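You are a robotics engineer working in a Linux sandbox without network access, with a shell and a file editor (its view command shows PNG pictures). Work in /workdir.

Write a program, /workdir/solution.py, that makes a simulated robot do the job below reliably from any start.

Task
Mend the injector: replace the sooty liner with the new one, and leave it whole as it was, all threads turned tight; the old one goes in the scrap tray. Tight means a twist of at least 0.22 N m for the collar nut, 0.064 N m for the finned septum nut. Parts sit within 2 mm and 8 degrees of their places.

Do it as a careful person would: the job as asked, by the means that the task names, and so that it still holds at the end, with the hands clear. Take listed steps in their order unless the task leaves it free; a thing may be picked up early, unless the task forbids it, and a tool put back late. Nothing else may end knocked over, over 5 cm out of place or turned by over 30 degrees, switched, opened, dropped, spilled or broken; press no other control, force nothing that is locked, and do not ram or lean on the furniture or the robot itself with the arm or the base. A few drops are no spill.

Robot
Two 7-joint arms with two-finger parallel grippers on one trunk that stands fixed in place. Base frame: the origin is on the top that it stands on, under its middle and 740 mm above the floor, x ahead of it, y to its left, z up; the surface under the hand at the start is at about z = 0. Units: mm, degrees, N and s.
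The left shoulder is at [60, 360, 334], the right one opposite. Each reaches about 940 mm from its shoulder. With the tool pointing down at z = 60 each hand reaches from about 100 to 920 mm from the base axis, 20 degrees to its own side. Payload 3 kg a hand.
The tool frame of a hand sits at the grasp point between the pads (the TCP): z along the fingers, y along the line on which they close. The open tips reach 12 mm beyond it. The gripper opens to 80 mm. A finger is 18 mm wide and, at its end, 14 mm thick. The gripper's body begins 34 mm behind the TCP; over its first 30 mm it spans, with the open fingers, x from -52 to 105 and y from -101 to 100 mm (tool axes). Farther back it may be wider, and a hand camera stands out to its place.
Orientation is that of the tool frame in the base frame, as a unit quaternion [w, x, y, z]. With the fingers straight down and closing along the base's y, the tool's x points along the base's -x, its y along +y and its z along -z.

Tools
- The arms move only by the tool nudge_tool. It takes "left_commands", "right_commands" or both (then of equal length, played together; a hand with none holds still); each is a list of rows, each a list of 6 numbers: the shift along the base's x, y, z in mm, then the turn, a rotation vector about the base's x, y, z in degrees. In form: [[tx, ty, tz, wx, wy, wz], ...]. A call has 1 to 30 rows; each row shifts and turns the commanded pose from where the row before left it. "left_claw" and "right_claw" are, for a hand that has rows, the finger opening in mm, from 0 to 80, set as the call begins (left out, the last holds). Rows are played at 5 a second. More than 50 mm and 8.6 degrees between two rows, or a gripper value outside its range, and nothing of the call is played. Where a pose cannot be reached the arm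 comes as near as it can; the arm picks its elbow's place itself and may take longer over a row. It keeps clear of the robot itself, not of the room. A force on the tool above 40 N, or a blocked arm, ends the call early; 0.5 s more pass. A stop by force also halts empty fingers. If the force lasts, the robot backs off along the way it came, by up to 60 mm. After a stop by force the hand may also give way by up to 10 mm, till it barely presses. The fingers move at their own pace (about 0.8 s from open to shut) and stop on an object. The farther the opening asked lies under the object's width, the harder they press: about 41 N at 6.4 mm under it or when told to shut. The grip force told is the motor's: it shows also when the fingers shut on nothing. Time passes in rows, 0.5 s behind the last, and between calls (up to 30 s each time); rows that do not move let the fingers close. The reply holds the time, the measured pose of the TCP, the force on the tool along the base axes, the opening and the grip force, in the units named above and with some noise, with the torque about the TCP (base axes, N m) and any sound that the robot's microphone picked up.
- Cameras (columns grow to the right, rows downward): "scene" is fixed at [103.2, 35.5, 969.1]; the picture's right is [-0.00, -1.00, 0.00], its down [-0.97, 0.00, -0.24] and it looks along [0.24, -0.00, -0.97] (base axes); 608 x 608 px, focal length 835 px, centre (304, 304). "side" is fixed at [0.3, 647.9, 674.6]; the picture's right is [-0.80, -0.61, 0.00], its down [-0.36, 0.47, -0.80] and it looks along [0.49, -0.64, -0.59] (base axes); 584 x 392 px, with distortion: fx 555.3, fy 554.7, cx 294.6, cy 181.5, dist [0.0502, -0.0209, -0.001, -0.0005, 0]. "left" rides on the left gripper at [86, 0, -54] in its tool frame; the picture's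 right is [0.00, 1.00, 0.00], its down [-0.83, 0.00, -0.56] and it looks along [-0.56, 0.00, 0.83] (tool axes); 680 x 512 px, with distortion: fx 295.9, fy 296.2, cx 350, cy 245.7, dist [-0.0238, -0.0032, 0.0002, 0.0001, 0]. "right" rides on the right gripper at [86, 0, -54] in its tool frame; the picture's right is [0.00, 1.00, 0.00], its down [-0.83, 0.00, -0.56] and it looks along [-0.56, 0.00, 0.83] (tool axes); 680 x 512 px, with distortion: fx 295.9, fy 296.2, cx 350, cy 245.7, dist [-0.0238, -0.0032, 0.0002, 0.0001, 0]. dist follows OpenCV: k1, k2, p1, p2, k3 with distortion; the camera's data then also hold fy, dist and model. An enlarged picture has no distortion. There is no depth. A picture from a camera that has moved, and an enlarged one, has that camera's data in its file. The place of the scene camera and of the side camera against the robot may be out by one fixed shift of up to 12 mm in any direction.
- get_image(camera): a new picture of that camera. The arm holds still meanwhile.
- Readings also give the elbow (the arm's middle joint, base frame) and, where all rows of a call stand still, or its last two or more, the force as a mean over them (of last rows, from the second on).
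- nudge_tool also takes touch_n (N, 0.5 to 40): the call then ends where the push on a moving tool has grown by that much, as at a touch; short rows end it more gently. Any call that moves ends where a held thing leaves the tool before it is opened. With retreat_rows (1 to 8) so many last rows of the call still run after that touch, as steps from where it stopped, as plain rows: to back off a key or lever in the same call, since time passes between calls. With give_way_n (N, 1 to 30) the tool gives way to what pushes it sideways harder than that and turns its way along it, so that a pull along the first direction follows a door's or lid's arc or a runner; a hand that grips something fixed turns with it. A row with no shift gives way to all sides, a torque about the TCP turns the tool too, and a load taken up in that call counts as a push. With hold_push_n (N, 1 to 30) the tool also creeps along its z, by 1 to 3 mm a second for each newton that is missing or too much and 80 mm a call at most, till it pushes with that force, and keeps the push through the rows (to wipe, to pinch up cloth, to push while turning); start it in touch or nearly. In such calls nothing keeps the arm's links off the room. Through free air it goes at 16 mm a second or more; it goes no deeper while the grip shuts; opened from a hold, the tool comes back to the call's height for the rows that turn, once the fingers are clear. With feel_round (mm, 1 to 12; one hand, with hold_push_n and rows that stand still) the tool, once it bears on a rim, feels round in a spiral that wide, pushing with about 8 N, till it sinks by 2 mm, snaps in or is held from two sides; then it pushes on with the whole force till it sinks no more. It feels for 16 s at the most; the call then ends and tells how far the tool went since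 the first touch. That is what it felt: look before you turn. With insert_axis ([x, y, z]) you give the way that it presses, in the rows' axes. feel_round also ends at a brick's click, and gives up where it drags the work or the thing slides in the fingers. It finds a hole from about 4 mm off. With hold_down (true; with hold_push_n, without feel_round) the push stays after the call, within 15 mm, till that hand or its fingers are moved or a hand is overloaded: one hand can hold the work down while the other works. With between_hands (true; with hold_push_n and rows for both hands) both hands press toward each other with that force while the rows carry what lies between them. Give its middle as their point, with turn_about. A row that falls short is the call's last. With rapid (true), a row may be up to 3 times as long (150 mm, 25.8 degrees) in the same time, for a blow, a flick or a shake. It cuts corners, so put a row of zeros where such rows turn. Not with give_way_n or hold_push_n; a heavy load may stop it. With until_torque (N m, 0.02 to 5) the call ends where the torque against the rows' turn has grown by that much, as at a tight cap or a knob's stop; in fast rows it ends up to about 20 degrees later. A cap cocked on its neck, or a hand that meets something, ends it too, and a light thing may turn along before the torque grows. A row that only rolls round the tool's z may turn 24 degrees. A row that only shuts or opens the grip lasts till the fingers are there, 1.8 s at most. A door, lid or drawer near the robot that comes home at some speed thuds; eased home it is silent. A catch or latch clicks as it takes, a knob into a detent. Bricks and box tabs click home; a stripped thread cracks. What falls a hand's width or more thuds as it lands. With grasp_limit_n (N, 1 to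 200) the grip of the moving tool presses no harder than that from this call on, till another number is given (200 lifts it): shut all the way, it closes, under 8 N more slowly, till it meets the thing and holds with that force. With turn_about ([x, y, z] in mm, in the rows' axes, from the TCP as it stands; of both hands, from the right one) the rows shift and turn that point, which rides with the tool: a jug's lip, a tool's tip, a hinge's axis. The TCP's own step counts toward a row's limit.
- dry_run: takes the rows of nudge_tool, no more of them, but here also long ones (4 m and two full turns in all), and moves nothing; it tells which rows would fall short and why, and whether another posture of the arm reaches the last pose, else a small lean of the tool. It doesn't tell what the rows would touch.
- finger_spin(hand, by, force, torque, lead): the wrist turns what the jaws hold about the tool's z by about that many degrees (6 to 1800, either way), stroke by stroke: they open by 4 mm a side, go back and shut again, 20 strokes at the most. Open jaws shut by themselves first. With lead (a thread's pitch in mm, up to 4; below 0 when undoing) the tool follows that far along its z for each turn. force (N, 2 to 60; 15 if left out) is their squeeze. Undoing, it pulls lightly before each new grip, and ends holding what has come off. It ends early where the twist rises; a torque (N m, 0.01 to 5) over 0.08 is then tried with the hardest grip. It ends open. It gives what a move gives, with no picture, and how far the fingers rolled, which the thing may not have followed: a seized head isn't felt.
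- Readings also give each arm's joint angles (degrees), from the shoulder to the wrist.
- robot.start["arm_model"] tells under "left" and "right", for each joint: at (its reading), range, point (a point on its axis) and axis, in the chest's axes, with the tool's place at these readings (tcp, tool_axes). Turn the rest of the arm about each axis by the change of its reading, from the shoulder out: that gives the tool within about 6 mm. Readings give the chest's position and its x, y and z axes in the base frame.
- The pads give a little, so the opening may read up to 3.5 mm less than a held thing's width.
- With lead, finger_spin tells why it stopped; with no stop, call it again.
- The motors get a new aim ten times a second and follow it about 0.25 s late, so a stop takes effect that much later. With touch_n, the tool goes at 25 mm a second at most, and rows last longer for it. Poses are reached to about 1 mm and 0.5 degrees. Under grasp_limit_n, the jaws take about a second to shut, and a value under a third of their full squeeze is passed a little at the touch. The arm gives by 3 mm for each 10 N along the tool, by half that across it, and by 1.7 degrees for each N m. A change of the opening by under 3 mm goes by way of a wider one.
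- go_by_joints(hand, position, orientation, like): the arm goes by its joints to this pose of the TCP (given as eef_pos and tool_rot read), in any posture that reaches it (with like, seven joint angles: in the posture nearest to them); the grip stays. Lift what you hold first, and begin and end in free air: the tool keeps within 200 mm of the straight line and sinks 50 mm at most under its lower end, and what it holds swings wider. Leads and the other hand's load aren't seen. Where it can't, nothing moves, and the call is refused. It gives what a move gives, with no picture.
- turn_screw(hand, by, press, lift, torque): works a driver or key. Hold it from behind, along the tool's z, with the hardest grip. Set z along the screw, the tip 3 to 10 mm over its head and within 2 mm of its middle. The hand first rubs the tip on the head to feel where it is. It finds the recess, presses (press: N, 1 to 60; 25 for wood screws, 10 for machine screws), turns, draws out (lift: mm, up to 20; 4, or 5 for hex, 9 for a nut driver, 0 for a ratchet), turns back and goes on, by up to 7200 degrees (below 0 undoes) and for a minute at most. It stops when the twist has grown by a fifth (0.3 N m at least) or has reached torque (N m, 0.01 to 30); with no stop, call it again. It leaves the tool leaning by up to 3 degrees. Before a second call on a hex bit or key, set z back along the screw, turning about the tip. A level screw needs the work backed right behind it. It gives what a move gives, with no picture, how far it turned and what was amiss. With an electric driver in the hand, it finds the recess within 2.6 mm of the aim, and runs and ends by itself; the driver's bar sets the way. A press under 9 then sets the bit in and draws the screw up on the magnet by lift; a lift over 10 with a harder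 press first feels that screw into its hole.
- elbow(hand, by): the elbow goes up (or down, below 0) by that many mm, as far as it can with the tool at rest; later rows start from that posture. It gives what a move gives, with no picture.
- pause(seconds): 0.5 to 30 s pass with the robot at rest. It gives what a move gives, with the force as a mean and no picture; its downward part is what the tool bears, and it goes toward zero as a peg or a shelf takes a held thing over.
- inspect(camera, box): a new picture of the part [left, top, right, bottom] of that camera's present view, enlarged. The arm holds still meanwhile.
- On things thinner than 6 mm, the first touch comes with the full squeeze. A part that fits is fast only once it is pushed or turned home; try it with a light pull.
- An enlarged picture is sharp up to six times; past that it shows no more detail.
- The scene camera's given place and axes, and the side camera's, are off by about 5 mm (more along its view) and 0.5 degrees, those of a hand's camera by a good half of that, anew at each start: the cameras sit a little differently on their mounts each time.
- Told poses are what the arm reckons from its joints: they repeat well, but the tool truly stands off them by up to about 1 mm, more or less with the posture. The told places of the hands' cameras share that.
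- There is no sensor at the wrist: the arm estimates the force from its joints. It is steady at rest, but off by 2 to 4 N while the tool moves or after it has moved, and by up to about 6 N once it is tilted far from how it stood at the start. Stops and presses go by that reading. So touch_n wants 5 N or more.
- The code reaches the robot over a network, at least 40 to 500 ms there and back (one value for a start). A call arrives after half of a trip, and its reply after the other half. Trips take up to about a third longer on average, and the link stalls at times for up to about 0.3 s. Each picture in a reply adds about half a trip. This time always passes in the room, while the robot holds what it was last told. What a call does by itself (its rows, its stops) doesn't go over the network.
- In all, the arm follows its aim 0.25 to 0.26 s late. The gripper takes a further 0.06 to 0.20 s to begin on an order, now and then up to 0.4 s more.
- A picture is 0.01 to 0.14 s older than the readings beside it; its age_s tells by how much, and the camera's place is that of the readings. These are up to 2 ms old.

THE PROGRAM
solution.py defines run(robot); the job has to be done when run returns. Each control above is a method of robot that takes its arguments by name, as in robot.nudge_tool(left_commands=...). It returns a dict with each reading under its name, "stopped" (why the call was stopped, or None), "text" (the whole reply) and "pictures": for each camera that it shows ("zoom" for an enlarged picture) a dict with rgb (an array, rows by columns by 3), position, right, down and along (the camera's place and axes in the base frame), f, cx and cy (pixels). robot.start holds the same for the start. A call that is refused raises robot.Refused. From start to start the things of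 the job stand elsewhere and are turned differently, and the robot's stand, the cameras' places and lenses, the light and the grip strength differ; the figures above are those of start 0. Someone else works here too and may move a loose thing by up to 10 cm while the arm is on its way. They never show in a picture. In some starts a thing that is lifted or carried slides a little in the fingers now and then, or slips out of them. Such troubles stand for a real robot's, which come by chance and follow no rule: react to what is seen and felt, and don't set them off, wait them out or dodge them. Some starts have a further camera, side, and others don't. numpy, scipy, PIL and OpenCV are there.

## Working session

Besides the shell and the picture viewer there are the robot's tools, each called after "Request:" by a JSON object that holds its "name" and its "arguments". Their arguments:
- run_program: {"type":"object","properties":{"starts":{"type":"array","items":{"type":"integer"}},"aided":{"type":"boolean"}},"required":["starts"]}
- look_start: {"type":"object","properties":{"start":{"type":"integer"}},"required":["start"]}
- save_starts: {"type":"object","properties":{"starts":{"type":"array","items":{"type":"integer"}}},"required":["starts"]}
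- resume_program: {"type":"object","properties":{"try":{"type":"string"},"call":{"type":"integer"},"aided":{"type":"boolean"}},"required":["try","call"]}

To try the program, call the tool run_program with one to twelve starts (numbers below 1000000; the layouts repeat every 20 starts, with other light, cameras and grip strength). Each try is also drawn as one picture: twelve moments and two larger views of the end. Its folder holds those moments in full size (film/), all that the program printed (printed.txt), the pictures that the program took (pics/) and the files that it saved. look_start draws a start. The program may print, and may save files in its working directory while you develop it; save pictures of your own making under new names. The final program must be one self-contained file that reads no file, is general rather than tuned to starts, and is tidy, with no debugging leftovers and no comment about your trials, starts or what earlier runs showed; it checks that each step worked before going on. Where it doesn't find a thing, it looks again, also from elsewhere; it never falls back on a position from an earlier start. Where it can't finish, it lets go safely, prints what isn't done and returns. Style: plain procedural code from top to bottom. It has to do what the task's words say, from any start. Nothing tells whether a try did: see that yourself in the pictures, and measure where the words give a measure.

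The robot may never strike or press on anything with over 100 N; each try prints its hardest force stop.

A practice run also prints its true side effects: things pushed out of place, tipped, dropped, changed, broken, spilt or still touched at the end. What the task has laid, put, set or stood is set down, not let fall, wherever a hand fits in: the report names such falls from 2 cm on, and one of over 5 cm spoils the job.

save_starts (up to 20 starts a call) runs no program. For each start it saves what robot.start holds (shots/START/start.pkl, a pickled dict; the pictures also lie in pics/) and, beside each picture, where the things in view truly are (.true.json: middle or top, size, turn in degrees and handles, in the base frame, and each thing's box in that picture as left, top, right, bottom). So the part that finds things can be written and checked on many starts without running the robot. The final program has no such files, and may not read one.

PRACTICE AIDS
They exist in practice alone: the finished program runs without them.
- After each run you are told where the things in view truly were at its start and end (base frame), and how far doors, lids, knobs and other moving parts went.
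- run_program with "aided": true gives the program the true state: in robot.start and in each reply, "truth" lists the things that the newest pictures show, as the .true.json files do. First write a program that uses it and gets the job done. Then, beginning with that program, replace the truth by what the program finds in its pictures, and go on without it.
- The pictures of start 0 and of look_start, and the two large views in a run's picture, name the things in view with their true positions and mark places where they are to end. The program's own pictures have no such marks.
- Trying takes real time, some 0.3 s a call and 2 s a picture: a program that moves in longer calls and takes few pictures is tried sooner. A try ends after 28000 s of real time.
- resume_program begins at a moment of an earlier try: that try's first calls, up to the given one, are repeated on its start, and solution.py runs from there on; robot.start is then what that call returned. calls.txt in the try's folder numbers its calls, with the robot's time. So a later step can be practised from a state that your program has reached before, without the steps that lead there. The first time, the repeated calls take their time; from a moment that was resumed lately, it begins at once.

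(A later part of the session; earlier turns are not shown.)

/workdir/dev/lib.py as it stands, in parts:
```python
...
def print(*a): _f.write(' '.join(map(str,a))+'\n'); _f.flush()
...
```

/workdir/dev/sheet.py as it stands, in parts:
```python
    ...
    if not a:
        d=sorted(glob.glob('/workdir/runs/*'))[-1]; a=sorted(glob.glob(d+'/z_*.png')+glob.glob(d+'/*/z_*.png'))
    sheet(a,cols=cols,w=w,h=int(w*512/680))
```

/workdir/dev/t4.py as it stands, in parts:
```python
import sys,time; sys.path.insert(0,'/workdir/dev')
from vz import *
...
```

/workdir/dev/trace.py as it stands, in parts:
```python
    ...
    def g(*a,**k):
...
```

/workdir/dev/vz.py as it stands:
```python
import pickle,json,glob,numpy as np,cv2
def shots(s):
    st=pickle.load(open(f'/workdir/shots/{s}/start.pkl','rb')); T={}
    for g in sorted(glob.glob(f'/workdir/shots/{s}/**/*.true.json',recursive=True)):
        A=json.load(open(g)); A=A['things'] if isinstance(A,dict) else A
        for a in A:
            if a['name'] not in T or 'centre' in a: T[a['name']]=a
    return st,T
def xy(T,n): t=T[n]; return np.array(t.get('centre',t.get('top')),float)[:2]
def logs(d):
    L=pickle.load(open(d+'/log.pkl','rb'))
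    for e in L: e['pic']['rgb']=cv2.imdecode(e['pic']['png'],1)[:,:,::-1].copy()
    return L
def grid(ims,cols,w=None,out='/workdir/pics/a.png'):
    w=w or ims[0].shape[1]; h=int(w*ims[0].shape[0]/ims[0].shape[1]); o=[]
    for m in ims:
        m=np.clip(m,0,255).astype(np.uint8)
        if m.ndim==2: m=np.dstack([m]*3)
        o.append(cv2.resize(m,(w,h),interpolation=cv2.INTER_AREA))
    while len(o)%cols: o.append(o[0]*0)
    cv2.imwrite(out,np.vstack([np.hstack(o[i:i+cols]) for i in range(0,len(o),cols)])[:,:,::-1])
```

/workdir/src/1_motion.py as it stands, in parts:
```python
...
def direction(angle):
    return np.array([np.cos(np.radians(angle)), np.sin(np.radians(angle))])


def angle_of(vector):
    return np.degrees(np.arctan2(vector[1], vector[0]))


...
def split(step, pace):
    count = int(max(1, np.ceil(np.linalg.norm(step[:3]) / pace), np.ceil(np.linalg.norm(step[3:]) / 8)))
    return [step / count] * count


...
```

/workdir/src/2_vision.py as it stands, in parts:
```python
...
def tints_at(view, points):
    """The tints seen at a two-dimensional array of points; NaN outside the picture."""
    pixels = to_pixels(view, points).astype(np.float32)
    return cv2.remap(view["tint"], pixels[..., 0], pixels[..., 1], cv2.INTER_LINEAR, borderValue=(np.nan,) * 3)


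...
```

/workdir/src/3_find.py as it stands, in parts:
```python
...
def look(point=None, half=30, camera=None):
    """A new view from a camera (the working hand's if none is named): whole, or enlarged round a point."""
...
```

```bash
cd /workdir; cut -c1-230 runs/013_start0/log.txt; tail -22 runs/013_start1/log.txt | cut -c1-200; grep -h CAL runs/013*/log.txt
```

```text
> get_ready
 > survey {..}
  #1 pic0 scene [0, 0, 608, 608]
  < find_plate view injector [300.0, 0.0] 450 = ([398.0, 110.0],69.00)
  < find_plate view stand [300.0, 0.0] 450 = ([354.0, 289.0],90.00)
  < find_plate view tray [300.0, 0.0] 450 = ([337.0, -131.0],106.00)
 #2 t=3.0 l [0.0, 0.0, 73.9, 0.0] -> p=[483.6, 386.9, 420.1] y=-0.0 j=[-4, -24, 0, 131, 0, 74, -4] F=[-0.4, 1.7, 0.1] Tz=-0.01 o=80.0 g=0.0  
 #3 t=5.1 l [-83.6, 103.1, -0.1, 20.9] -> p=[401.0, 489.9, 419.6] y=20.9 j=[-13, -36, -6, 139, -4, 76, 4] F=[-1.9, 1.5, 0.1] Tz=-0.16 o=80.0 g=0.1  
 #4 t=5.9 r [0.0, 0.0, 37.7, 0.0] -> p=[604.1, -109.3, 340.5] y=0.0 j=[19, 8, 6, 106, -1, 65, 26] F=[0.0, -0.1, -1.9] Tz=0.04 o=80.0 g=0.0  
 #5 t=8.4 r [-179.8, 255.8, 0.0, 54.3] -> p=[423.8, 147.2, 339.8] y=54.4 j=[34, 14, 22, 100, -6, 67, 4] F=[0.3, 0.0, 1.3] Tz=0.09 o=80.0 g=0.1  
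 #6 t=9.9 r [0.5, -0.7, -123.8, -0.1] -> p=[424.7, 145.8, 216.0] y=54.2 j=[35, 21, 21, 109, -10, 51, 6] F=[-0.9, -0.4, 0.7] Tz=0.06 o=80.0 g=0.1  
 #7 pic1 right [0, 0, 680, 512]
 < find_plate view injector [398.0, 110.0] 150 = ([387.0, 113.0],70.00)
 #8 pic2 right [288, 77, 461, 207]
 < find_opening view nut [387.0, 113.0] 131 15 = [385.24, 111.15]
 > calibrate [385.24, 111.15] 131
  #9 t=11.6 r [-25.3, -14.1, 0.0, 1.2] -> p=[399.6, 132.0, 216.4] y=55.3 j=[35, 17, 22, 115, -8, 49, 6] F=[0.0, 0.9, -0.9] Tz=0.04 o=80.0 g=0.0  
  #10 pic3 right [271, 129, 429, 248]
  < find_opening view nut [385.24, 111.15] 131 20 = [385.63, 111.41]
  #11 t=13.6 r [0.0, 0.0, 0.0, 110.1] -> p=[398.6, 131.8, 216.8] y=165.9 j=[20, 20, 37, 115, -16, 50, -100] F=[0.2, 0.1, 0.4] Tz=0.14 o=80.0 g=0.1  
  #12 pic4 right [320, 190, 460, 295]
  < find_opening view nut [385.24, 111.15] 131 20 = [384.32, 109.95]
  #13 t=16.3 r [0.0, 0.0, 0.0, -180.5] -> p=[399.0, 131.6, 215.6] y=-15.2 j=[43, 16, 13, 116, -5, 48, 74] F=[0.2, 0.5, -0.7] Tz=0.03 o=80.0 g=0.1  
  #14 pic5 right [232, 163, 380, 275]
  < find_opening view nut [385.24, 111.15] 131 20 = [386.78, 110.5]
  #15 t=17.8 r [-13.8, -20.5, -56.6, 0.6] -> p=[385.5, 111.5, 160.1] y=-14.5 j=[42, 18, 13, 122, -6, 40, 74] F=[-0.7, -0.2, -0.2] Tz=0.04 o=80.0 g=0.0  
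  #16 pic6 right [249, 230, 450, 381]
  < find_opening view nut [385.24, 111.15] 131 20 = [387.49, 110.87]
  #17 t=19.6 r [0.0, 0.0, 0.0, 89.9] -> p=[384.9, 111.9, 159.5] y=75.8 j=[30, 20, 26, 122, -14, 41, -11] F=[-0.6, 0.7, 0.1] Tz=0.13 o=80.0 g=0.1  
  #18 pic7 right [248, 230, 450, 382]
  < find_opening view nut [385.24, 111.15] 131 20 = [385.32, 112.6]
  #19 t=21.4 r [0.0, 0.0, 0.0, 89.6] -> p=[385.9, 111.7, 159.9] y=165.3 j=[15, 24, 41, 121, -23, 43, -94] F=[-1.1, 0.5, 1.0] Tz=0.02 o=80.0 g=0.1  
  #20 pic8 right [251, 232, 452, 383]
  < find_opening view nut [385.24, 111.15] 131 20 = [382.83, 110.4]
  #21 t=23.4 r [0.0, 0.0, 0.0, -109.9] -> p=[385.6, 111.1, 159.7] y=54.7 j=[33, 19, 23, 122, -12, 40, 9] F=[-0.7, 0.8, 0.3] Tz=0.12 o=80.0 g=0.0  
 CAL ([0.32, -0.48, 1.94],[-0.17, -0.13, 0.32])
> take_guard_off
 #22 t=24.3 r [0.0, 0.0, 31.3, 0.0] -> p=[385.7, 111.5, 190.9] y=55.2 j=[32, 16, 24, 122, -10, 44, 7] F=[-1.0, 0.5, -0.9] Tz=0.01 o=80.0 g=0.0  
 #23 t=25.3 r [18.4, 26.2, 0.1, 0.2] -> p=[403.4, 137.5, 190.9] y=55.2 j=[33, 21, 23, 114, -11, 47, 8] F=[-0.2, 0.0, 0.6] Tz=0.04 o=80.0 g=0.0  
 #24 pic9 right [0, 0, 680, 512]
 < find_plate view injector [387.0, 113.0] 150 = ([385.0, 111.0],69.00)
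 #25 pic10 right [255, 127, 444, 269]
 < find_opening view nut [385.0, 111.0] 131 15 = [385.56, 110.51]
 #26 pic11 right [0, 0, 680, 512]
 < guard_shows view [385.56, 110.51] = True
 > take [385.56, 110.51] 104 55.32 50 25
  #27 t=27.8 r [-17.8, -27.0, 0.0, 0.1]{'claw': 70} -> p=[386.2, 110.4, 191.0] y=55.2 j=[32, 16, 24, 122, -9, 44, 6] F=[0.2, 0.4, -0.2] Tz=0.08 o=69.9 g=0.0  
  #28 t=31.8 r [-0.6, 0.1, -81.0, 0.1]{'touch_n': 6} -> p=[385.8, 110.7, 109.1] y=55.7 j=[34, 26, 21, 122, -16, 35, 10] F=[0.1, 0.1, 0.0] Tz=0.11 o=69.9 g=0.0  
  #29 t=32.7 r [-0.2, -0.2, -3.1, -0.4]{'touch_n': 6} -> p=[385.9, 110.7, 106.9] y=55.1 j=[35, 26, 20, 122, -16, 34, 11] F=[-0.5, -1.0, 1.3] Tz=0.13 o=69.9 g=0.2  
  #30 t=33.6 r [-0.3, -0.2, -2.9, 0.2]{'touch_n': 6} -> p=[385.2, 110.7, 103.2] y=55.0 j=[34, 26, 21, 122, -16, 34, 11] F=[-0.2, -0.1, -0.3] Tz=0.11 o=69.9 g=0.0  
  #31 t=35.2 r [0.0, 0.0, 0.0, 0.0]{'grasp_limit_n': 25, 'claw': 0} -> p=[385.0, 110.7, 103.2] y=55.2 j=[34, 26, 20, 122, -16, 34, 11] F=[-1.6, -0.4, 0.2] Tz=0.04 o=50.6 g=24.8  
 < take = True
 #32 t=37.5 r [0.0, 0.0, 112.8, 0.0] -> p=[385.3, 109.7, 216.3] y=55.3 j=[31, 13, 25, 121, -7, 47, 5] F=[-1.1, 1.0, 0.1] Tz=0.0 o=50.6 g=24.4  ['heard: pop']
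 > park guard
  #33 pic12 right [0, 0, 680, 512]
  #34 dry every row is in reach
  #35 t=39.6 r [-113.0, 0.4, 0.0, -13.2] -> p=[272.3, 110.1, 216.4] y=42.3 j=[36, 4, 29, 132, -3, 44, 25] F=[0.8, 0.4, -0.5] Tz=0.1 o=50.6 g=24.7  
  #36 pic13 right [0, 0, 680, 512]
  #37 t=40.8 r [-22.3, -20.1, -0.1, -0.2] -> p=[250.2, 90.0, 215.8] y=41.8 j=[37, 0, 30, 138, 0, 42, 26] F=[-0.2, 1.2, -1.1] Tz=-0.05 o=50.6 g=24.6  
  #38 t=42.6 r [-0.2, 0.0, -106.8, 0.3] -> p=[249.9, 90.4, 109.6] y=42.3 j=[39, 15, 26, 139, -14, 28, 35] F=[-2.0, 0.1, -0.3] Tz=0.08 o=50.6 g=23.8  
  #39 t=45.7 r [0.1, -0.4, -51.6, -0.2]{'touch_n': 6} -> p=[250.3, 90.6, 63.4] y=42.3 j=[43, 22, 21, 138, -22, 22, 40] F=[-0.5, 0.3, 1.5] Tz=0.08 o=50.6 g=24.0 STOP:row 11 (right hand): the force on the tool changed by as much as 
  #40 t=46.7 r [0.0, 0.0, 0.0, 0.0]{'claw': 75} -> p=[250.3, 90.7, 63.3] y=42.3 j=[43, 22, 21, 138, -22, 23, 40] F=[-0.6, -0.3, 1.0] Tz=0.1 o=74.8 g=0.2  
  #41 t=48.0 r [0.0, 0.0, 70.7, 0.0] -> p=[249.6, 90.0, 133.7] y=42.3 j=[38, 11, 28, 140, -11, 31, 33] F=[-1.1, -0.2, 0.1] Tz=-0.01 o=74.8 g=0.1  
 < park = True
> take_head_off
 #42 t=49.1 r [0.0, 0.0, 57.3, 0.0] -> p=[250.0, 90.9, 191.9] y=42.3 j=[36, 3, 31, 139, -3, 39, 27] F=[-1.2, -0.5, -0.3] Tz=-0.01 o=74.8 g=0.0  
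 #43 t=50.8 r [152.0, 44.8, -0.9, 13.1] -> p=[402.5, 134.9, 190.0] y=55.4 j=[31, 21, 25, 115, -12, 47, 8] F=[-0.5, 0.9, 0.4] Tz=0.2 o=74.8 g=0.0  
 #44 pic14 right [0, 0, 680, 512]
 < find_plate view injector [385.0, 111.0] 150 = ([386.0, 111.0],69.00)
 #45 pic15 right [256, 135, 444, 276]
 < find_opening view nut [386.0, 111.0] 131 15 = [385.41, 110.64]
 > feel_nut [385.41, 110.64] 55.34
  #46 t=52.6 r [-17.1, -24.3, -37.0, -0.1]{'claw': 48} -> p=[385.3, 111.4, 153.3] y=55.3 j=[31, 20, 24, 122, -13, 40, 9] F=[-0.3, 1.0, -0.3] Tz=0.05 o=55.7 g=0.0  
  #47 t=55.1 r [0.1, -0.8, -40.3, 0.1]{'touch_n': 6} -> p=[385.1, 110.6, 112.9] y=55.3 j=[33, 25, 22, 122, -16, 35, 11] F=[-1.5, 1.1, 1.1] Tz=0.11 o=47.6 g=0.0  
  #48 t=56.2 r [0.3, 0.0, -6.9, 0.1]{'touch_n': 6} -> p=[384.9, 110.4, 106.0] y=55.3 j=[33, 26, 22, 122, -17, 34, 12] F=[0.1, -0.2, 0.7] Tz=0.08 o=47.6 g=0.1  
  #49 t=57.6 r [0.5, 0.2, -14.0, 0.1]{'touch_n': 6} -> p=[385.9, 111.0, 96.3] y=55.3 j=[33, 27, 22, 122, -17, 34, 12] F=[-0.9, -0.1, 1.4] Tz=0.08 o=47.6 g=0.1 STOP:row 3 (right hand): the force on the tool changed by as much as wa
 < feel_nut = 96.30
 #50 t=58.5 r [0.0, 0.0, 1.6, 0.0] -> p=[385.8, 110.9, 97.6] y=55.3 j=[33, 27, 22, 122, -17, 34, 12] F=[-1.5, -0.3, -1.0] Tz=0.04 o=47.6 g=0.1  
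 > stroke 55.34 -70 -30 45
  #51 t=60.0 r [0.0, 0.0, 0.0, -69.9] -> p=[386.1, 111.1, 98.1] y=-14.9 j=[46, 26, 9, 122, -7, 32, 75] F=[-0.4, -0.4, -0.1] Tz=0.09 o=47.6 g=0.0  
  #52 t=61.2 r [0.0, 0.0, 0.0, 0.0]{'grasp_limit_n': 45, 'claw': 0} -> p=[385.8, 111.1, 98.1] y=-14.8 j=[46, 26, 9, 122, -6, 33, 74] F=[0.1, -0.1, -0.2] Tz=0.12 o=32.9 g=40.8  
  #53 t=62.3 r [0.0, 0.0, 0.0, 40.0] -> p=[385.6, 111.5, 98.2] y=25.9 j=[39, 26, 16, 122, -12, 33, 38] F=[0.6, 3.8, 0.4] Tz=0.04 o=32.9 g=41.1  
  #54 t=63.4 r [0.0, 0.0, 0.0, 0.0]{'claw': 42} -> p=[385.4, 110.5, 98.1] y=25.4 j=[39, 26, 16, 122, -12, 33, 38] F=[-0.3, 1.3, 0.2] Tz=0.04 o=42.1 g=0.1  
 < stroke = 0.00
 > stroke 55.34 -70 160 16
  #55 t=64.5 r [0.0, 0.0, 0.0, -40.1] -> p=[385.6, 110.3, 97.6] y=-15.2 j=[46, 25, 9, 122, -6, 32, 74] F=[-1.0, -0.9, -0.5] Tz=0.11 o=42.1 g=0.1  
  #56 t=65.9 r [0.0, 0.0, 0.0, 0.0]{'grasp_limit_n': 16, 'claw': 0} -> p=[385.8, 110.8, 97.7] y=-14.8 j=[46, 26, 9, 122, -6, 32, 74] F=[-0.2, 2.3, 0.2] Tz=0.11 o=33.6 g=14.2  
  #57 t=68.6 r [0.0, 0.0, 0.0, 230.0] -> p=[383.7, 110.9, 98.9] y=-144.1 j=[7, 37, 49, 120, -44, 42, -132] F=[-5.1, -2.1, 2.7] Tz=0.11 o=33.6 g=13.7  
  #58 t=70.1 r [0.0, 0.0, 0.0, 0.0]{'claw': 42} -> p=[383.7, 110.9, 98.9] y=-144.0 j=[7, 37, 49, 120, -44, 42, -132] F=[0.5, 0.1, 0.1] Tz=0.12 o=41.4 g=0.0  
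 < stroke = 0.01
 > stroke 55.34 -70 160 16
  #59 t=73.0 r [0.0, 0.0, 0.0, -230.7] -> p=[385.9, 110.8, 97.7] y=-15.6 j=[47, 25, 8, 122, -5, 32, 74] F=[-0.7, -0.4, 0.0] Tz=0.16 o=41.4 g=0.1  
  #60 t=74.5 r [0.0, 0.0, 0.0, 0.0]{'grasp_limit_n': 16, 'claw': 0} -> p=[385.8, 110.9, 97.6] y=-15.3 j=[47, 26, 8, 122, -6, 32, 74] F=[-0.4, 1.9, 1.1] Tz=0.1 o=33.6 g=15.1  
  #61 t=77.1 r [0.0, 0.0, 0.0, 230.0] -> p=[385.3, 112.1, 99.1] y=-145.0 j=[8, 37, 48, 120, -43, 42, -131] F=[-1.7, 3.0, 1.5] Tz=0.08 o=32.7 g=15.8  
  #62 t=78.4 r [0.0, 0.0, 0.0, 0.0]{'claw': 42} -> p=[385.7, 110.9, 98.1] y=-145.3 j=[8, 37, 48, 120, -43, 42, -131] F=[-0.4, 1.4, 0.0] Tz=0.06 o=41.6 g=0.1  
 < stroke = 0.02
 > stroke 55.34 -70 160 16
  #63 t=81.1 r [0.0, 0.0, 0.0, -229.4] -> p=[386.4, 110.3, 97.4] y=-15.3 j=[48, 25, 7, 122, -5, 32, 74] F=[0.6, 0.4, 0.4] Tz=0.05 o=41.6 g=0.0  
  #64 t=82.6 r [0.0, 0.0, 0.0, 0.0]{'grasp_limit_n': 16, 'claw': 0} -> p=[386.4, 110.6, 97.3] y=-14.9 j=[48, 26, 7, 122, -5, 32, 74] F=[-0.2, 1.4, 0.2] Tz=0.01 o=33.6 g=14.7  
  #65 t=85.2 r [0.0, 0.0, 0.0, 230.0] -> p=[383.7, 110.7, 98.5] y=-144.6 j=[8, 37, 48, 120, -42, 42, -132] F=[-8.3, -1.2, 3.9] Tz=0.01 o=33.6 g=14.4  
  #66 t=87.2 r [0.0, 0.0, 0.0, 0.0]{'claw': 42} -> p=[383.6, 110.7, 98.5] y=-144.5 j=[8, 37, 48, 120, -42, 42, -132] F=[-1.7, 0.7, 0.1] Tz=0.05 o=41.4 g=0.0  
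 < stroke = 0.04
 > stroke 55.34 -70 160 16
  #67 t=90.1 r [0.0, 0.0, 0.0, -230.2] -> p=[385.8, 110.8, 97.5] y=-15.5 j=[48, 25, 7, 122, -5, 32, 74] F=[-0.6, 0.3, 0.0] Tz=-0.01 o=41.4 g=0.1  
  #68 t=91.6 r [0.0, 0.0, 0.0, 0.0]{'grasp_limit_n': 16, 'claw': 0} -> p=[385.6, 110.6, 97.6] y=-15.2 j=[48, 25, 7, 122, -5, 32, 74] F=[-1.5, -0.1, 0.4] Tz=-0.03 o=33.8 g=15.6  
  #69 t=94.3 r [0.0, 0.0, 0.0, 230.0] -> p=[384.8, 111.2, 98.5] y=-144.6 j=[8, 37, 47, 120, -42, 41, -132] F=[-2.8, 1.9, 0.3] Tz=-0.02 o=33.4 g=14.8  
  #70 t=95.5 r [0.0, 0.0, 0.0, 0.0]{'claw': 42} -> p=[385.6, 110.3, 97.7] y=-145.1 j=[8, 37, 47, 120, -42, 41, -132] F=[-1.2, -0.2, -0.9] Tz=0.0 o=42.3 g=0.1  
 < stroke = 0.02
 > stroke 55.34 -70 160 16
  #71 t=98.2 r [0.0, 0.0, 0.0, -229.6] -> p=[385.9, 110.9, 98.0] y=-14.9 j=[48, 25, 7, 122, -5, 32, 74] F=[-0.5, -0.2, -0.4] Tz=0.03 o=42.3 g=0.0  
  #72 t=99.5 r [0.0, 0.0, 0.0, 0.0]{'grasp_limit_n': 16, 'claw': 0} -> p=[386.3, 110.5, 98.1] y=-14.7 j=[48, 25, 7, 122, -5, 32, 73] F=[0.1, -0.2, 0.1] Tz=-0.03 o=32.9 g=16.0  
  #73 t=102.2 r [0.0, 0.0, 0.0, 230.0] -> p=[384.2, 110.9, 98.8] y=-144.4 j=[8, 37, 47, 120, -42, 41, -132] F=[-7.2, -1.3, 3.7] Tz=0.02 o=32.7 g=15.6  
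  #74 t=103.7 r [0.0, 0.0, 0.0, 0.0]{'claw': 42} -> p=[384.2, 110.7, 98.8] y=-144.4 j=[8, 37, 47, 120, -42, 41, -132] F=[-1.8, 0.2, -0.3] Tz=0.02 o=41.6 g=0.2  
 < stroke = 0.00
 > stroke 55.34 -70 160 16
  #75 t=106.5 r [0.0, 0.0, 0.0, -230.3] -> p=[386.0, 110.6, 97.6] y=-15.5 j=[48, 25, 7, 122, -4, 32, 74] F=[-0.1, 0.5, 0.5] Tz=0.11 o=41.6 g=0.1  
  #76 t=108.0 r [0.0, 0.0, 0.0, 0.0]{'grasp_limit_n': 16, 'claw': 0} -> p=[385.9, 110.8, 97.7] y=-14.8 j=[48, 25, 7, 122, -5, 32, 73] F=[-1.6, 1.2, -1.2] Tz=0.05 o=33.6 g=15.5  
  #77 t=110.7 r [0.0, 0.0, 0.0, 230.0] -> p=[384.5, 110.9, 98.2] y=-144.8 j=[8, 37, 47, 120, -42, 41, -132] F=[-4.8, -1.3, 1.6] Tz=-0.04 o=33.6 g=15.6  
  #78 t=111.9 r [0.0, 0.0, 0.0, 0.0]{'claw': 42} -> p=[385.8, 110.7, 97.2] y=-144.8 j=[8, 37, 47, 120, -42, 41, -132] F=[-0.9, 0.5, -1.1] Tz=0.01 o=43.2 g=0.1  
 < stroke = 0.05
 #79 t=114.1 r [0.0, 0.0, 0.0, -159.8] -> p=[385.8, 110.2, 97.6] y=55.1 j=[36, 27, 19, 122, -15, 34, 11] F=[-0.2, -0.4, -0.6] Tz=0.05 o=42.1 g=0.1  
 #80 t=115.4 r [0.0, 0.0, 58.4, 0.0] -> p=[385.8, 110.3, 156.2] y=55.3 j=[34, 20, 22, 122, -11, 40, 8] F=[-0.8, -0.1, -0.5] Tz=0.05 o=42.1 g=0.0  
 #81 t=116.2 r [0.0, 0.0, 34.8, 0.0] -> p=[385.4, 111.2, 191.5] y=55.4 j=[33, 16, 23, 121, -9, 45, 6] F=[-0.8, 1.2, -0.2] Tz=0.08 o=42.1 g=0.1  
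 #82 t=117.1 r [17.7, 24.5, -0.5, -0.1] -> p=[403.8, 134.7, 190.7] y=55.4 j=[34, 21, 22, 115, -10, 47, 7] F=[-1.6, -0.2, -0.7] Tz=-0.02 o=42.1 g=0.0  
 #83 pic16 right [0, 0, 680, 512]
 < find_plate view injector [386.0, 111.0] 150 = ([385.0, 111.0],69.00)
 #84 pic17 right [260, 132, 448, 273]
 < find_opening view nut [385.0, 111.0] 131 15 = [385.13, 110.41]
 > take [385.13, 110.41] 126 55.35 30 20
  #85 t=119.3 r [-18.7, -24.3, 0.0, -0.1]{'claw': 50} -> p=[384.8, 110.5, 190.2] y=55.0 j=[33, 16, 23, 122, -9, 44, 7] F=[-1.2, -0.1, -1.3] Tz=0.05 o=50.1 g=0.0  
  #86 t=122.3 r [0.3, -0.1, -58.2, 0.3]{'touch_n': 6} -> p=[385.0, 110.8, 133.5] y=55.5 j=[34, 22, 21, 122, -13, 37, 8] F=[-1.4, 0.3, 0.4] Tz=0.11 o=50.1 g=0.0  
  #87 t=123.4 r [0.1, -0.4, -5.5, -0.2]{'touch_n': 6} -> p=[385.3, 110.4, 127.0] y=55.5 j=[35, 23, 21, 122, -14, 37, 10] F=[0.0, 0.2, 0.6] Tz=0.15 o=50.1 g=0.0  
  #88 t=124.3 r [-0.2, 0.0, -1.0, -0.2]{'touch_n': 6} -> p=[384.9, 110.4, 125.9] y=55.0 j=[35, 23, 21, 123, -14, 36, 10] F=[-0.4, -0.8, -0.2] Tz=0.21 o=50.1 g=0.2  
  #89 t=126.2 r [0.0, 0.0, 0.0, 0.0]{'grasp_limit_n': 20, 'claw': 0} -> p=[384.6, 110.6, 126.3] y=55.0 j=[34, 23, 21, 122, -13, 36, 9] F=[-1.6, 0.2, 0.9] Tz=0.15 o=29.4 g=17.3  
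 < take = True
 #90 t=127.6 r [0.0, 0.0, 8.0, 0.0]{'touch_n': 7} -> p=[384.6, 110.6, 133.8] y=55.0 j=[34, 22, 21, 122, -13, 37, 9] F=[-1.4, -0.1, -2.2] Tz=-0.03 o=29.4 g=17.2  
 #91 t=129.1 r [0.0, 0.0, 47.2, 0.0] -> p=[384.4, 110.2, 181.6] y=55.0 j=[33, 17, 23, 122, -9, 43, 7] F=[-1.0, -0.2, -2.0] Tz=-0.07 o=29.4 g=17.1  
 > park head
  #92 pic18 right [0, 0, 680, 512]
  #93 dry every row is in reach
  #94 t=131.3 r [104.5, -122.3, 0.0, -39.7] -> p=[489.8, -12.8, 181.1] y=15.5 j=[26, 13, 13, 126, -5, 41, 27] F=[-1.1, -0.1, -1.6] Tz=0.08 o=29.4 g=17.2  
  #95 pic19 right [0, 0, 680, 512]
  #96 t=132.5 r [-29.8, -7.2, 0.5, -0.2] -> p=[459.0, -19.6, 181.7] y=15.1 j=[26, 9, 14, 132, -3, 39, 28] F=[0.6, 0.7, -1.3] Tz=0.1 o=29.4 g=17.5  
  #97 t=134.1 r [1.0, -0.4, -90.7, 0.3] -> p=[460.4, -20.3, 91.2] y=15.5 j=[28, 21, 12, 132, -9, 28, 31] F=[-0.1, 0.3, 0.7] Tz=0.04 o=29.4 g=17.5  
  #98 t=137.1 r [-0.4, 0.3, -51.2, -0.2]{'touch_n': 6} -> p=[460.9, -19.9, 46.4] y=15.6 j=[30, 28, 9, 130, -11, 23, 33] F=[-1.1, 0.9, 1.4] Tz=0.0 o=29.4 g=18.2 STOP:row 11 (right hand): the force on the tool changed by as much as 
  #99 t=138.4 r [0.0, 0.0, 0.0, 0.0]{'claw': 55} -> p=[460.9, -19.9, 46.4] y=15.6 j=[30, 28, 9, 130, -11, 23, 33] F=[-0.6, 0.7, 0.7] Tz=0.0 o=55.4 g=0.0  
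  #100 t=139.6 r [0.0, 0.0, 64.6, 0.0] -> p=[460.7, -19.6, 111.4] y=15.6 j=[28, 18, 12, 132, -8, 30, 30] F=[-0.4, 0.4, -1.5] Tz=0.0 o=55.4 g=0.0  
 < park = True
> scrap_old_liner
 #101 t=140.7 r [0.0, 0.0, 54.6, 0.0] -> p=[460.8, -19.9, 166.1] y=15.5 j=[26, 11, 14, 132, -4, 38, 28] F=[-1.0, -0.4, -1.8] Tz=0.0 o=55.4 g=0.1  
 #102 t=142.4 r [-58.8, 155.6, -0.1, 39.9] -> p=[401.0, 135.4, 165.1] y=55.4 j=[34, 23, 22, 115, -12, 44, 8] F=[0.2, -0.6, -1.1] Tz=-0.1 o=55.4 g=0.2  
 #103 pic20 right [0, 0, 680, 512]
 < find_plate view injector [385.0, 111.0] 150 = ([387.0, 113.0],69.00)
 #104 pic21 right [262, 134, 433, 263]
 < find_patch view arr [387.0, 113.0] 93 15 (25,200) = None
! scrap_old_liner RuntimeError("can't find the sooty liner")
> let_go
 #105 t=144.2 r [0.0, 0.0, 0.0, 0.0]{'claw': 70.4} -> p=[401.0, 135.3, 165.0] y=55.3 j=[34, 23, 22, 116, -12, 44, 8] F=[-1.4, -0.1, -0.6] Tz=-0.09 o=70.6 g=0.0  
#106 t=145.7 r [0.0, 0.0, 95.0, 0.0] -> p=[401.0, 135.4, 260.5] y=55.3 j=[32, 14, 25, 112, -7, 55, 5] F=[-0.6, 0.5, 0.0] Tz=0.04 o=70.6 g=0.0  
> take_guard_off
 #22 t=28.1 r [0.0, 0.0, 31.6, 0.0] -> p=[240.0, 42.4, 191.1] y=65.3 j=[32, -6, 35, 148, 5, 37, -3] F=[0.6, -0.2, 0.1] Tz=0.11 o=80.0 g=0.1  
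 #23 t=29.0 r [13.3, 28.0, -0.1, 0.5] -> p=[253.9, 70.1, 190.6] y=65.8 j=[31, 0, 35, 142, 0, 39, 0] F=[-1.0, -0.6, 1.3] Tz=0.11 o=80.0 g=0.0  
 #24 pic9 right [0, 0, 680, 512]
 < find_plate view injector [241.0, 43.0] 150 = ([241.0, 42.0],110.00)
 #25 pic10 right [259, 132, 446, 273]
 < find_opening view nut [241.0, 42.0] 131 15 = [240.93, 42.49]
 #26 pic11 right [0, 0, 680, 512]
 < guard_shows view [240.93, 42.49] = False
 #27 t=31.4 r [8.2, 18.2, -25.6, 0.0]{'claw': 80} -> p=[261.8, 88.2, 165.1] y=65.8 j=[31, 7, 34, 139, -7, 35, 5] F=[-0.9, -1.0, 0.9] Tz=0.12 o=80.0 g=0.0  
 #28 pic12 right [0, 0, 680, 512]
 < find_opening view guard [253.9, 70.1] 74 130 = None
 #29 t=33.6 r [0.0, 0.0, 0.0, 110.0] -> p=[262.0, 88.7, 164.9] y=176.2 j=[20, 9, 45, 138, -11, 36, -103] F=[-0.1, 0.8, 1.5] Tz=-0.02 o=80.0 g=0.0  
 #30 pic13 right [0, 0, 680, 512]
 < find_opening view guard [253.9, 70.1] 74 130 = None
 #31 t=36.4 r [0.0, 0.0, 0.0, -180.4] -> p=[261.8, 88.1, 165.3] y=-4.7 j=[38, 7, 28, 139, -6, 35, 75] F=[0.0, 0.6, 1.1] Tz=0.19 o=80.0 g=0.0  
 #32 pic14 right [0, 0, 680, 512]
 < find_opening view guard [253.9, 70.1] 74 130 = None
! take_guard_off RuntimeError("can't find the guard standing on the bench")
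> let_go
 #33 t=37.7 r [0.0, 0.0, 0.0, 0.0]{'claw': 80} -> p=[262.0, 87.9, 165.1] y=-4.2 j=[38, 7, 28, 139, -6, 35, 74] F=[0.4, -0.1, 0.9] Tz=0.18 o=80.0 g=0.0  
#34 t=39.4 r [0.0, 0.0, 94.9, 0.0] -> p=[261.9, 88.4, 260.4] y=-4.2 j=[37, -5, 28, 135, 3, 49, 68] F=[-0.6, -2.1, 0.7] Tz=0.15 o=80.0 g=0.1  
 CAL ([0.32, -0.48, 1.94],[-0.17, -0.13, 0.32])
 CAL ([-0.58, -0.74, -1.31],[-0.22, 0.1, 0.01])
 CAL ([-4.28, -0.74, 3.74],[0.01, 0.31, -0.08])
 CAL ([1.18, -1.4, 1.28],[-0.25, -0.06, -0.11])
```

```bash
cd /workdir && cat > dev/pic.py <<'E'
import sys; sys.path.insert(0,'/workdir/dev')
from vz import *
# pic.py cols width run:idx,idx ...
ims=[]
for a in sys.argv[3:]:
    d,ix=a.split(':'); L=logs('/workdir/runs/'+d)
    for i in ix.split(','):
        m=L[int(i)]['pic']['rgb'].copy(); m=cv2.resize(m,(680,512)); cv2.putText(m,d+':'+i,(5,20),0,.7,(255,255,0),2); ims.append(m)
grid(ims,int(sys.argv[1]),int(sys.argv[2]))
E
python3 dev/pic.py 3 600 013_start0:21,20 013_start5:21 013_start8:21 013_start1:11,10
```

```text
(no output)
```

View /workdir/pics/a.png

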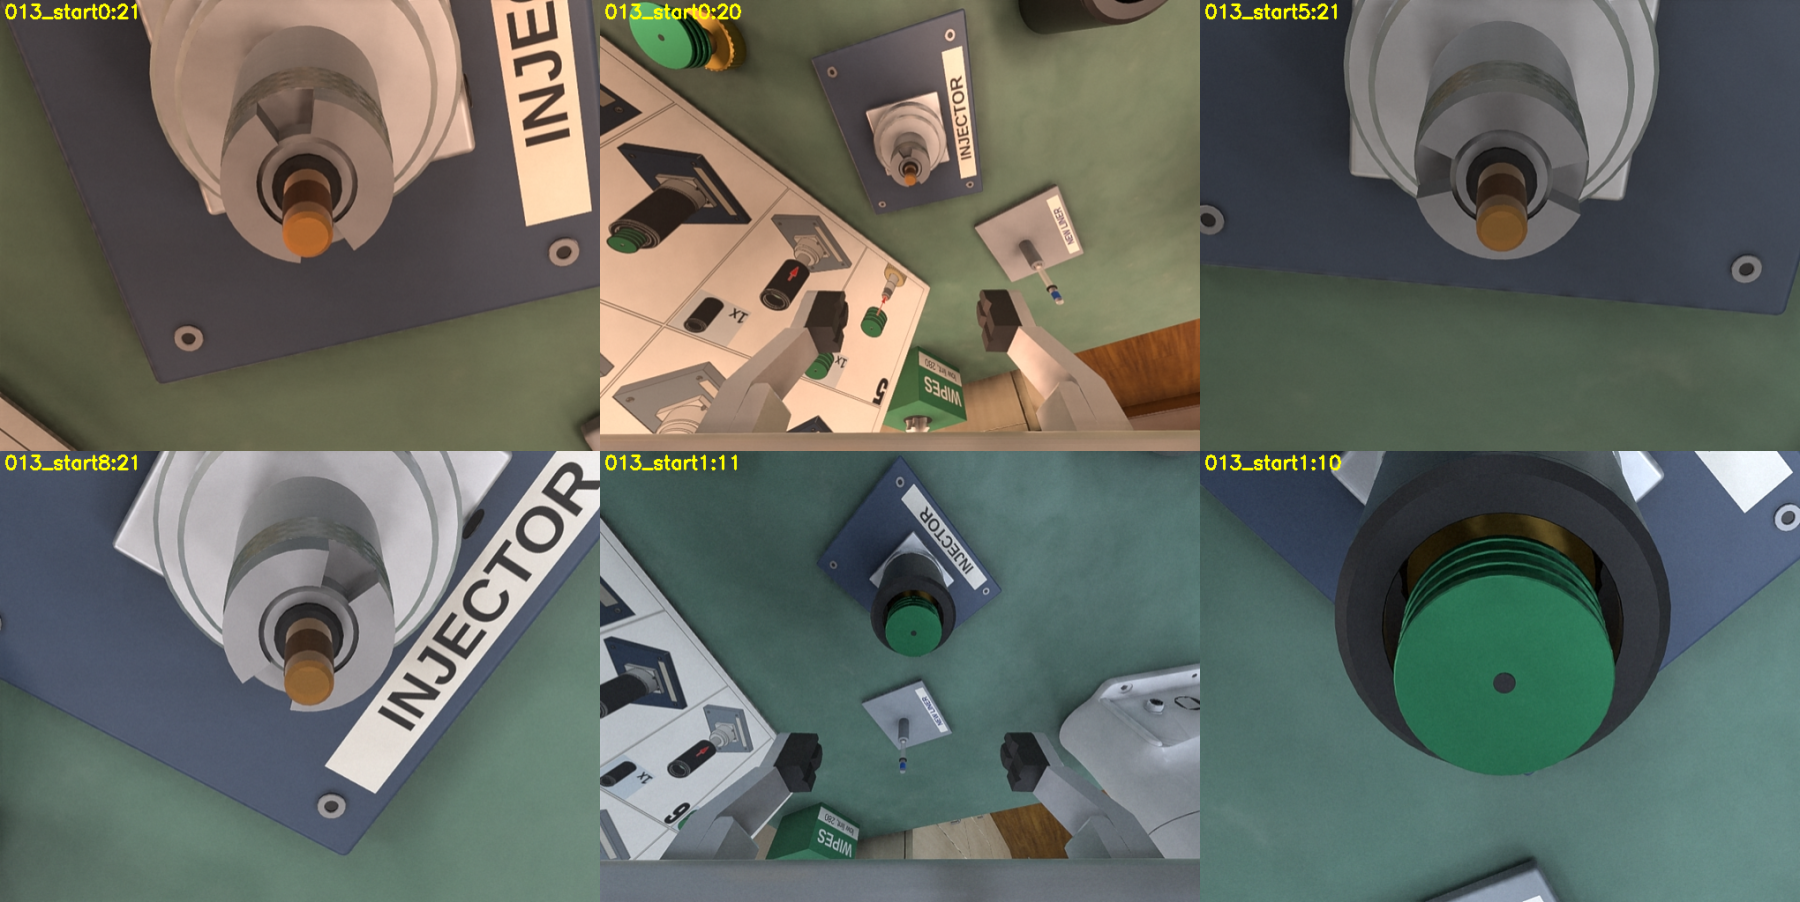

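```bash
cd /workdir && cat >> dev/vz.py <<'E'
def load_src(g):
    exec(''.join(open(f).read() for f in sorted(glob.glob('/workdir/src/*.py'))),g)
def view_of(g,e):
    """rebuild the view that look() gave for a log entry"""
    st=g['state']; st['hand']=e['hand']; st['reading']=e['reading']
    v=g['make_view'](e['pic']); cam=e['camera']
    v['tint']-=e['mats'][cam] if cam in e['mats'] else g['mat_tint'](v)
    if cam in e['err']:
        sh,tu=e['err'][cam]; A=g['attitude']()
        v['position']+=A.apply(sh); v['axes']=g['Rotation'].from_rotvec(A.apply(tu),degrees=True).apply(v['axes'])
    return v
E
cat > dev/t5.py <<'E'
import sys; sys.path.insert(0,'/workdir/dev')
from vz import *
load_src(globals()); np.set_printoptions(precision=2,suppress=True,linewidth=200)
for s,ax in ((0,(385,111)),(5,(332,-74)),(8,(284,65)),(1,(240,44))):
    L=logs(f'runs/013_start{s}'); ax=np.array(ax,float)
    if s!=1:
        v=view_of(globals(),L[21]); d=direction(angle_of(v['position'][:2]-ax))
        print(s,'top',tints_at(v,np.array([[np.append(ax,100)]]))[0,0],[tints_at(v,np.array([[np.append(ax+3*d,z)]]))[0,0] for z in (98,95,92,89)])
    for i in (11,14):
        if i>=len(L) or (s==1 and i==14): continue
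        v=view_of(globals(),L[i]); t=angle_of(v['position'][:2]-ax)
        print(' ',i,np.array([tints_at(v,np.array([[np.append(ax+22*direction(t+a),114)]]))[0,0] for a in range(-60,61,20)]).T)
E
python3 dev/t5.py; python3 dev/pic.py 3 600 013_start0:11,14,12,13,18,19
```

```text
0 top [ 0.54 -0.51 -0.2 ] [array([ 0.49, -0.38, -0.44], dtype=float32), array([ 0.43, -0.12, -0.72], dtype=float32), array([ 0.53, -0.18, -1.19], dtype=float32), array([ 0.52, -0.17, -1.2 ], dtype=float32)]
  11 [[ 0.23  0.23  0.22  0.24  0.24  0.25  0.24]
 [ 0.12  0.11  0.12  0.1   0.08  0.1   0.1 ]
 [-0.8  -0.9  -0.92 -0.98 -1.05 -1.03 -1.02]]
  14 [[ 0.12  0.19  0.41  0.44  0.41  0.22  0.1 ]
 [ 0.24  0.13 -0.41 -0.69 -0.57  0.06  0.28]
 [-0.45  0.37 -0.14 -0.18 -0.34 -0.15 -0.73]]
5 top [ 0.52 -0.48 -0.33] [array([ 0.41, -0.16, -0.66], dtype=float32), array([ 0.53, -0.19, -1.19], dtype=float32), array([ 0.53, -0.2 , -1.23], dtype=float32), array([ 0.52, -0.18, -1.24], dtype=float32)]
  11 [[ 0.22  0.21  0.23  0.21  0.21  0.22  0.23]
 [ 0.15  0.12  0.14  0.12  0.11  0.12  0.13]
 [-0.9  -1.04 -1.19 -1.13 -1.24 -1.19 -1.02]]
  14 [[ 0.12  0.19  0.41  0.43  0.4   0.21  0.12]
 [ 0.26  0.13 -0.46 -0.55 -0.36  0.11  0.27]
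 [-0.52  0.23 -0.13 -0.1  -0.21  0.04 -0.77]]
8 top [ 0.54 -0.45 -0.21] [array([ 0.54, -0.19, -1.03], dtype=float32), array([ 0.55, -0.21, -1.07], dtype=float32), array([ 0.47, -0.17, -0.83], dtype=float32), array([ 0.42, -0.09, -0.42], dtype=float32)]
  11 [[ 0.24  0.24  0.24  0.23  0.23  0.24  0.23]
 [ 0.12  0.13  0.13  0.12  0.12  0.12  0.11]
 [-0.73 -0.8  -0.8  -0.84 -0.82 -0.68 -0.66]]
  14 [[ 0.24  0.22  0.41  0.41  0.36  0.22  0.1 ]
 [ 0.06  0.11 -0.34 -0.54 -0.33  0.12  0.29]
 [ 0.01  0.28 -0.41 -0.1  -0.37  0.18 -0.51]]
  11 [[ 0.24  0.24  0.24  0.22  0.24  0.22  0.24]
 [ 0.13  0.13  0.14  0.13  0.13  0.11  0.15]
 [-0.68 -0.66 -0.73 -0.89 -0.9  -0.96 -1.04]]
```

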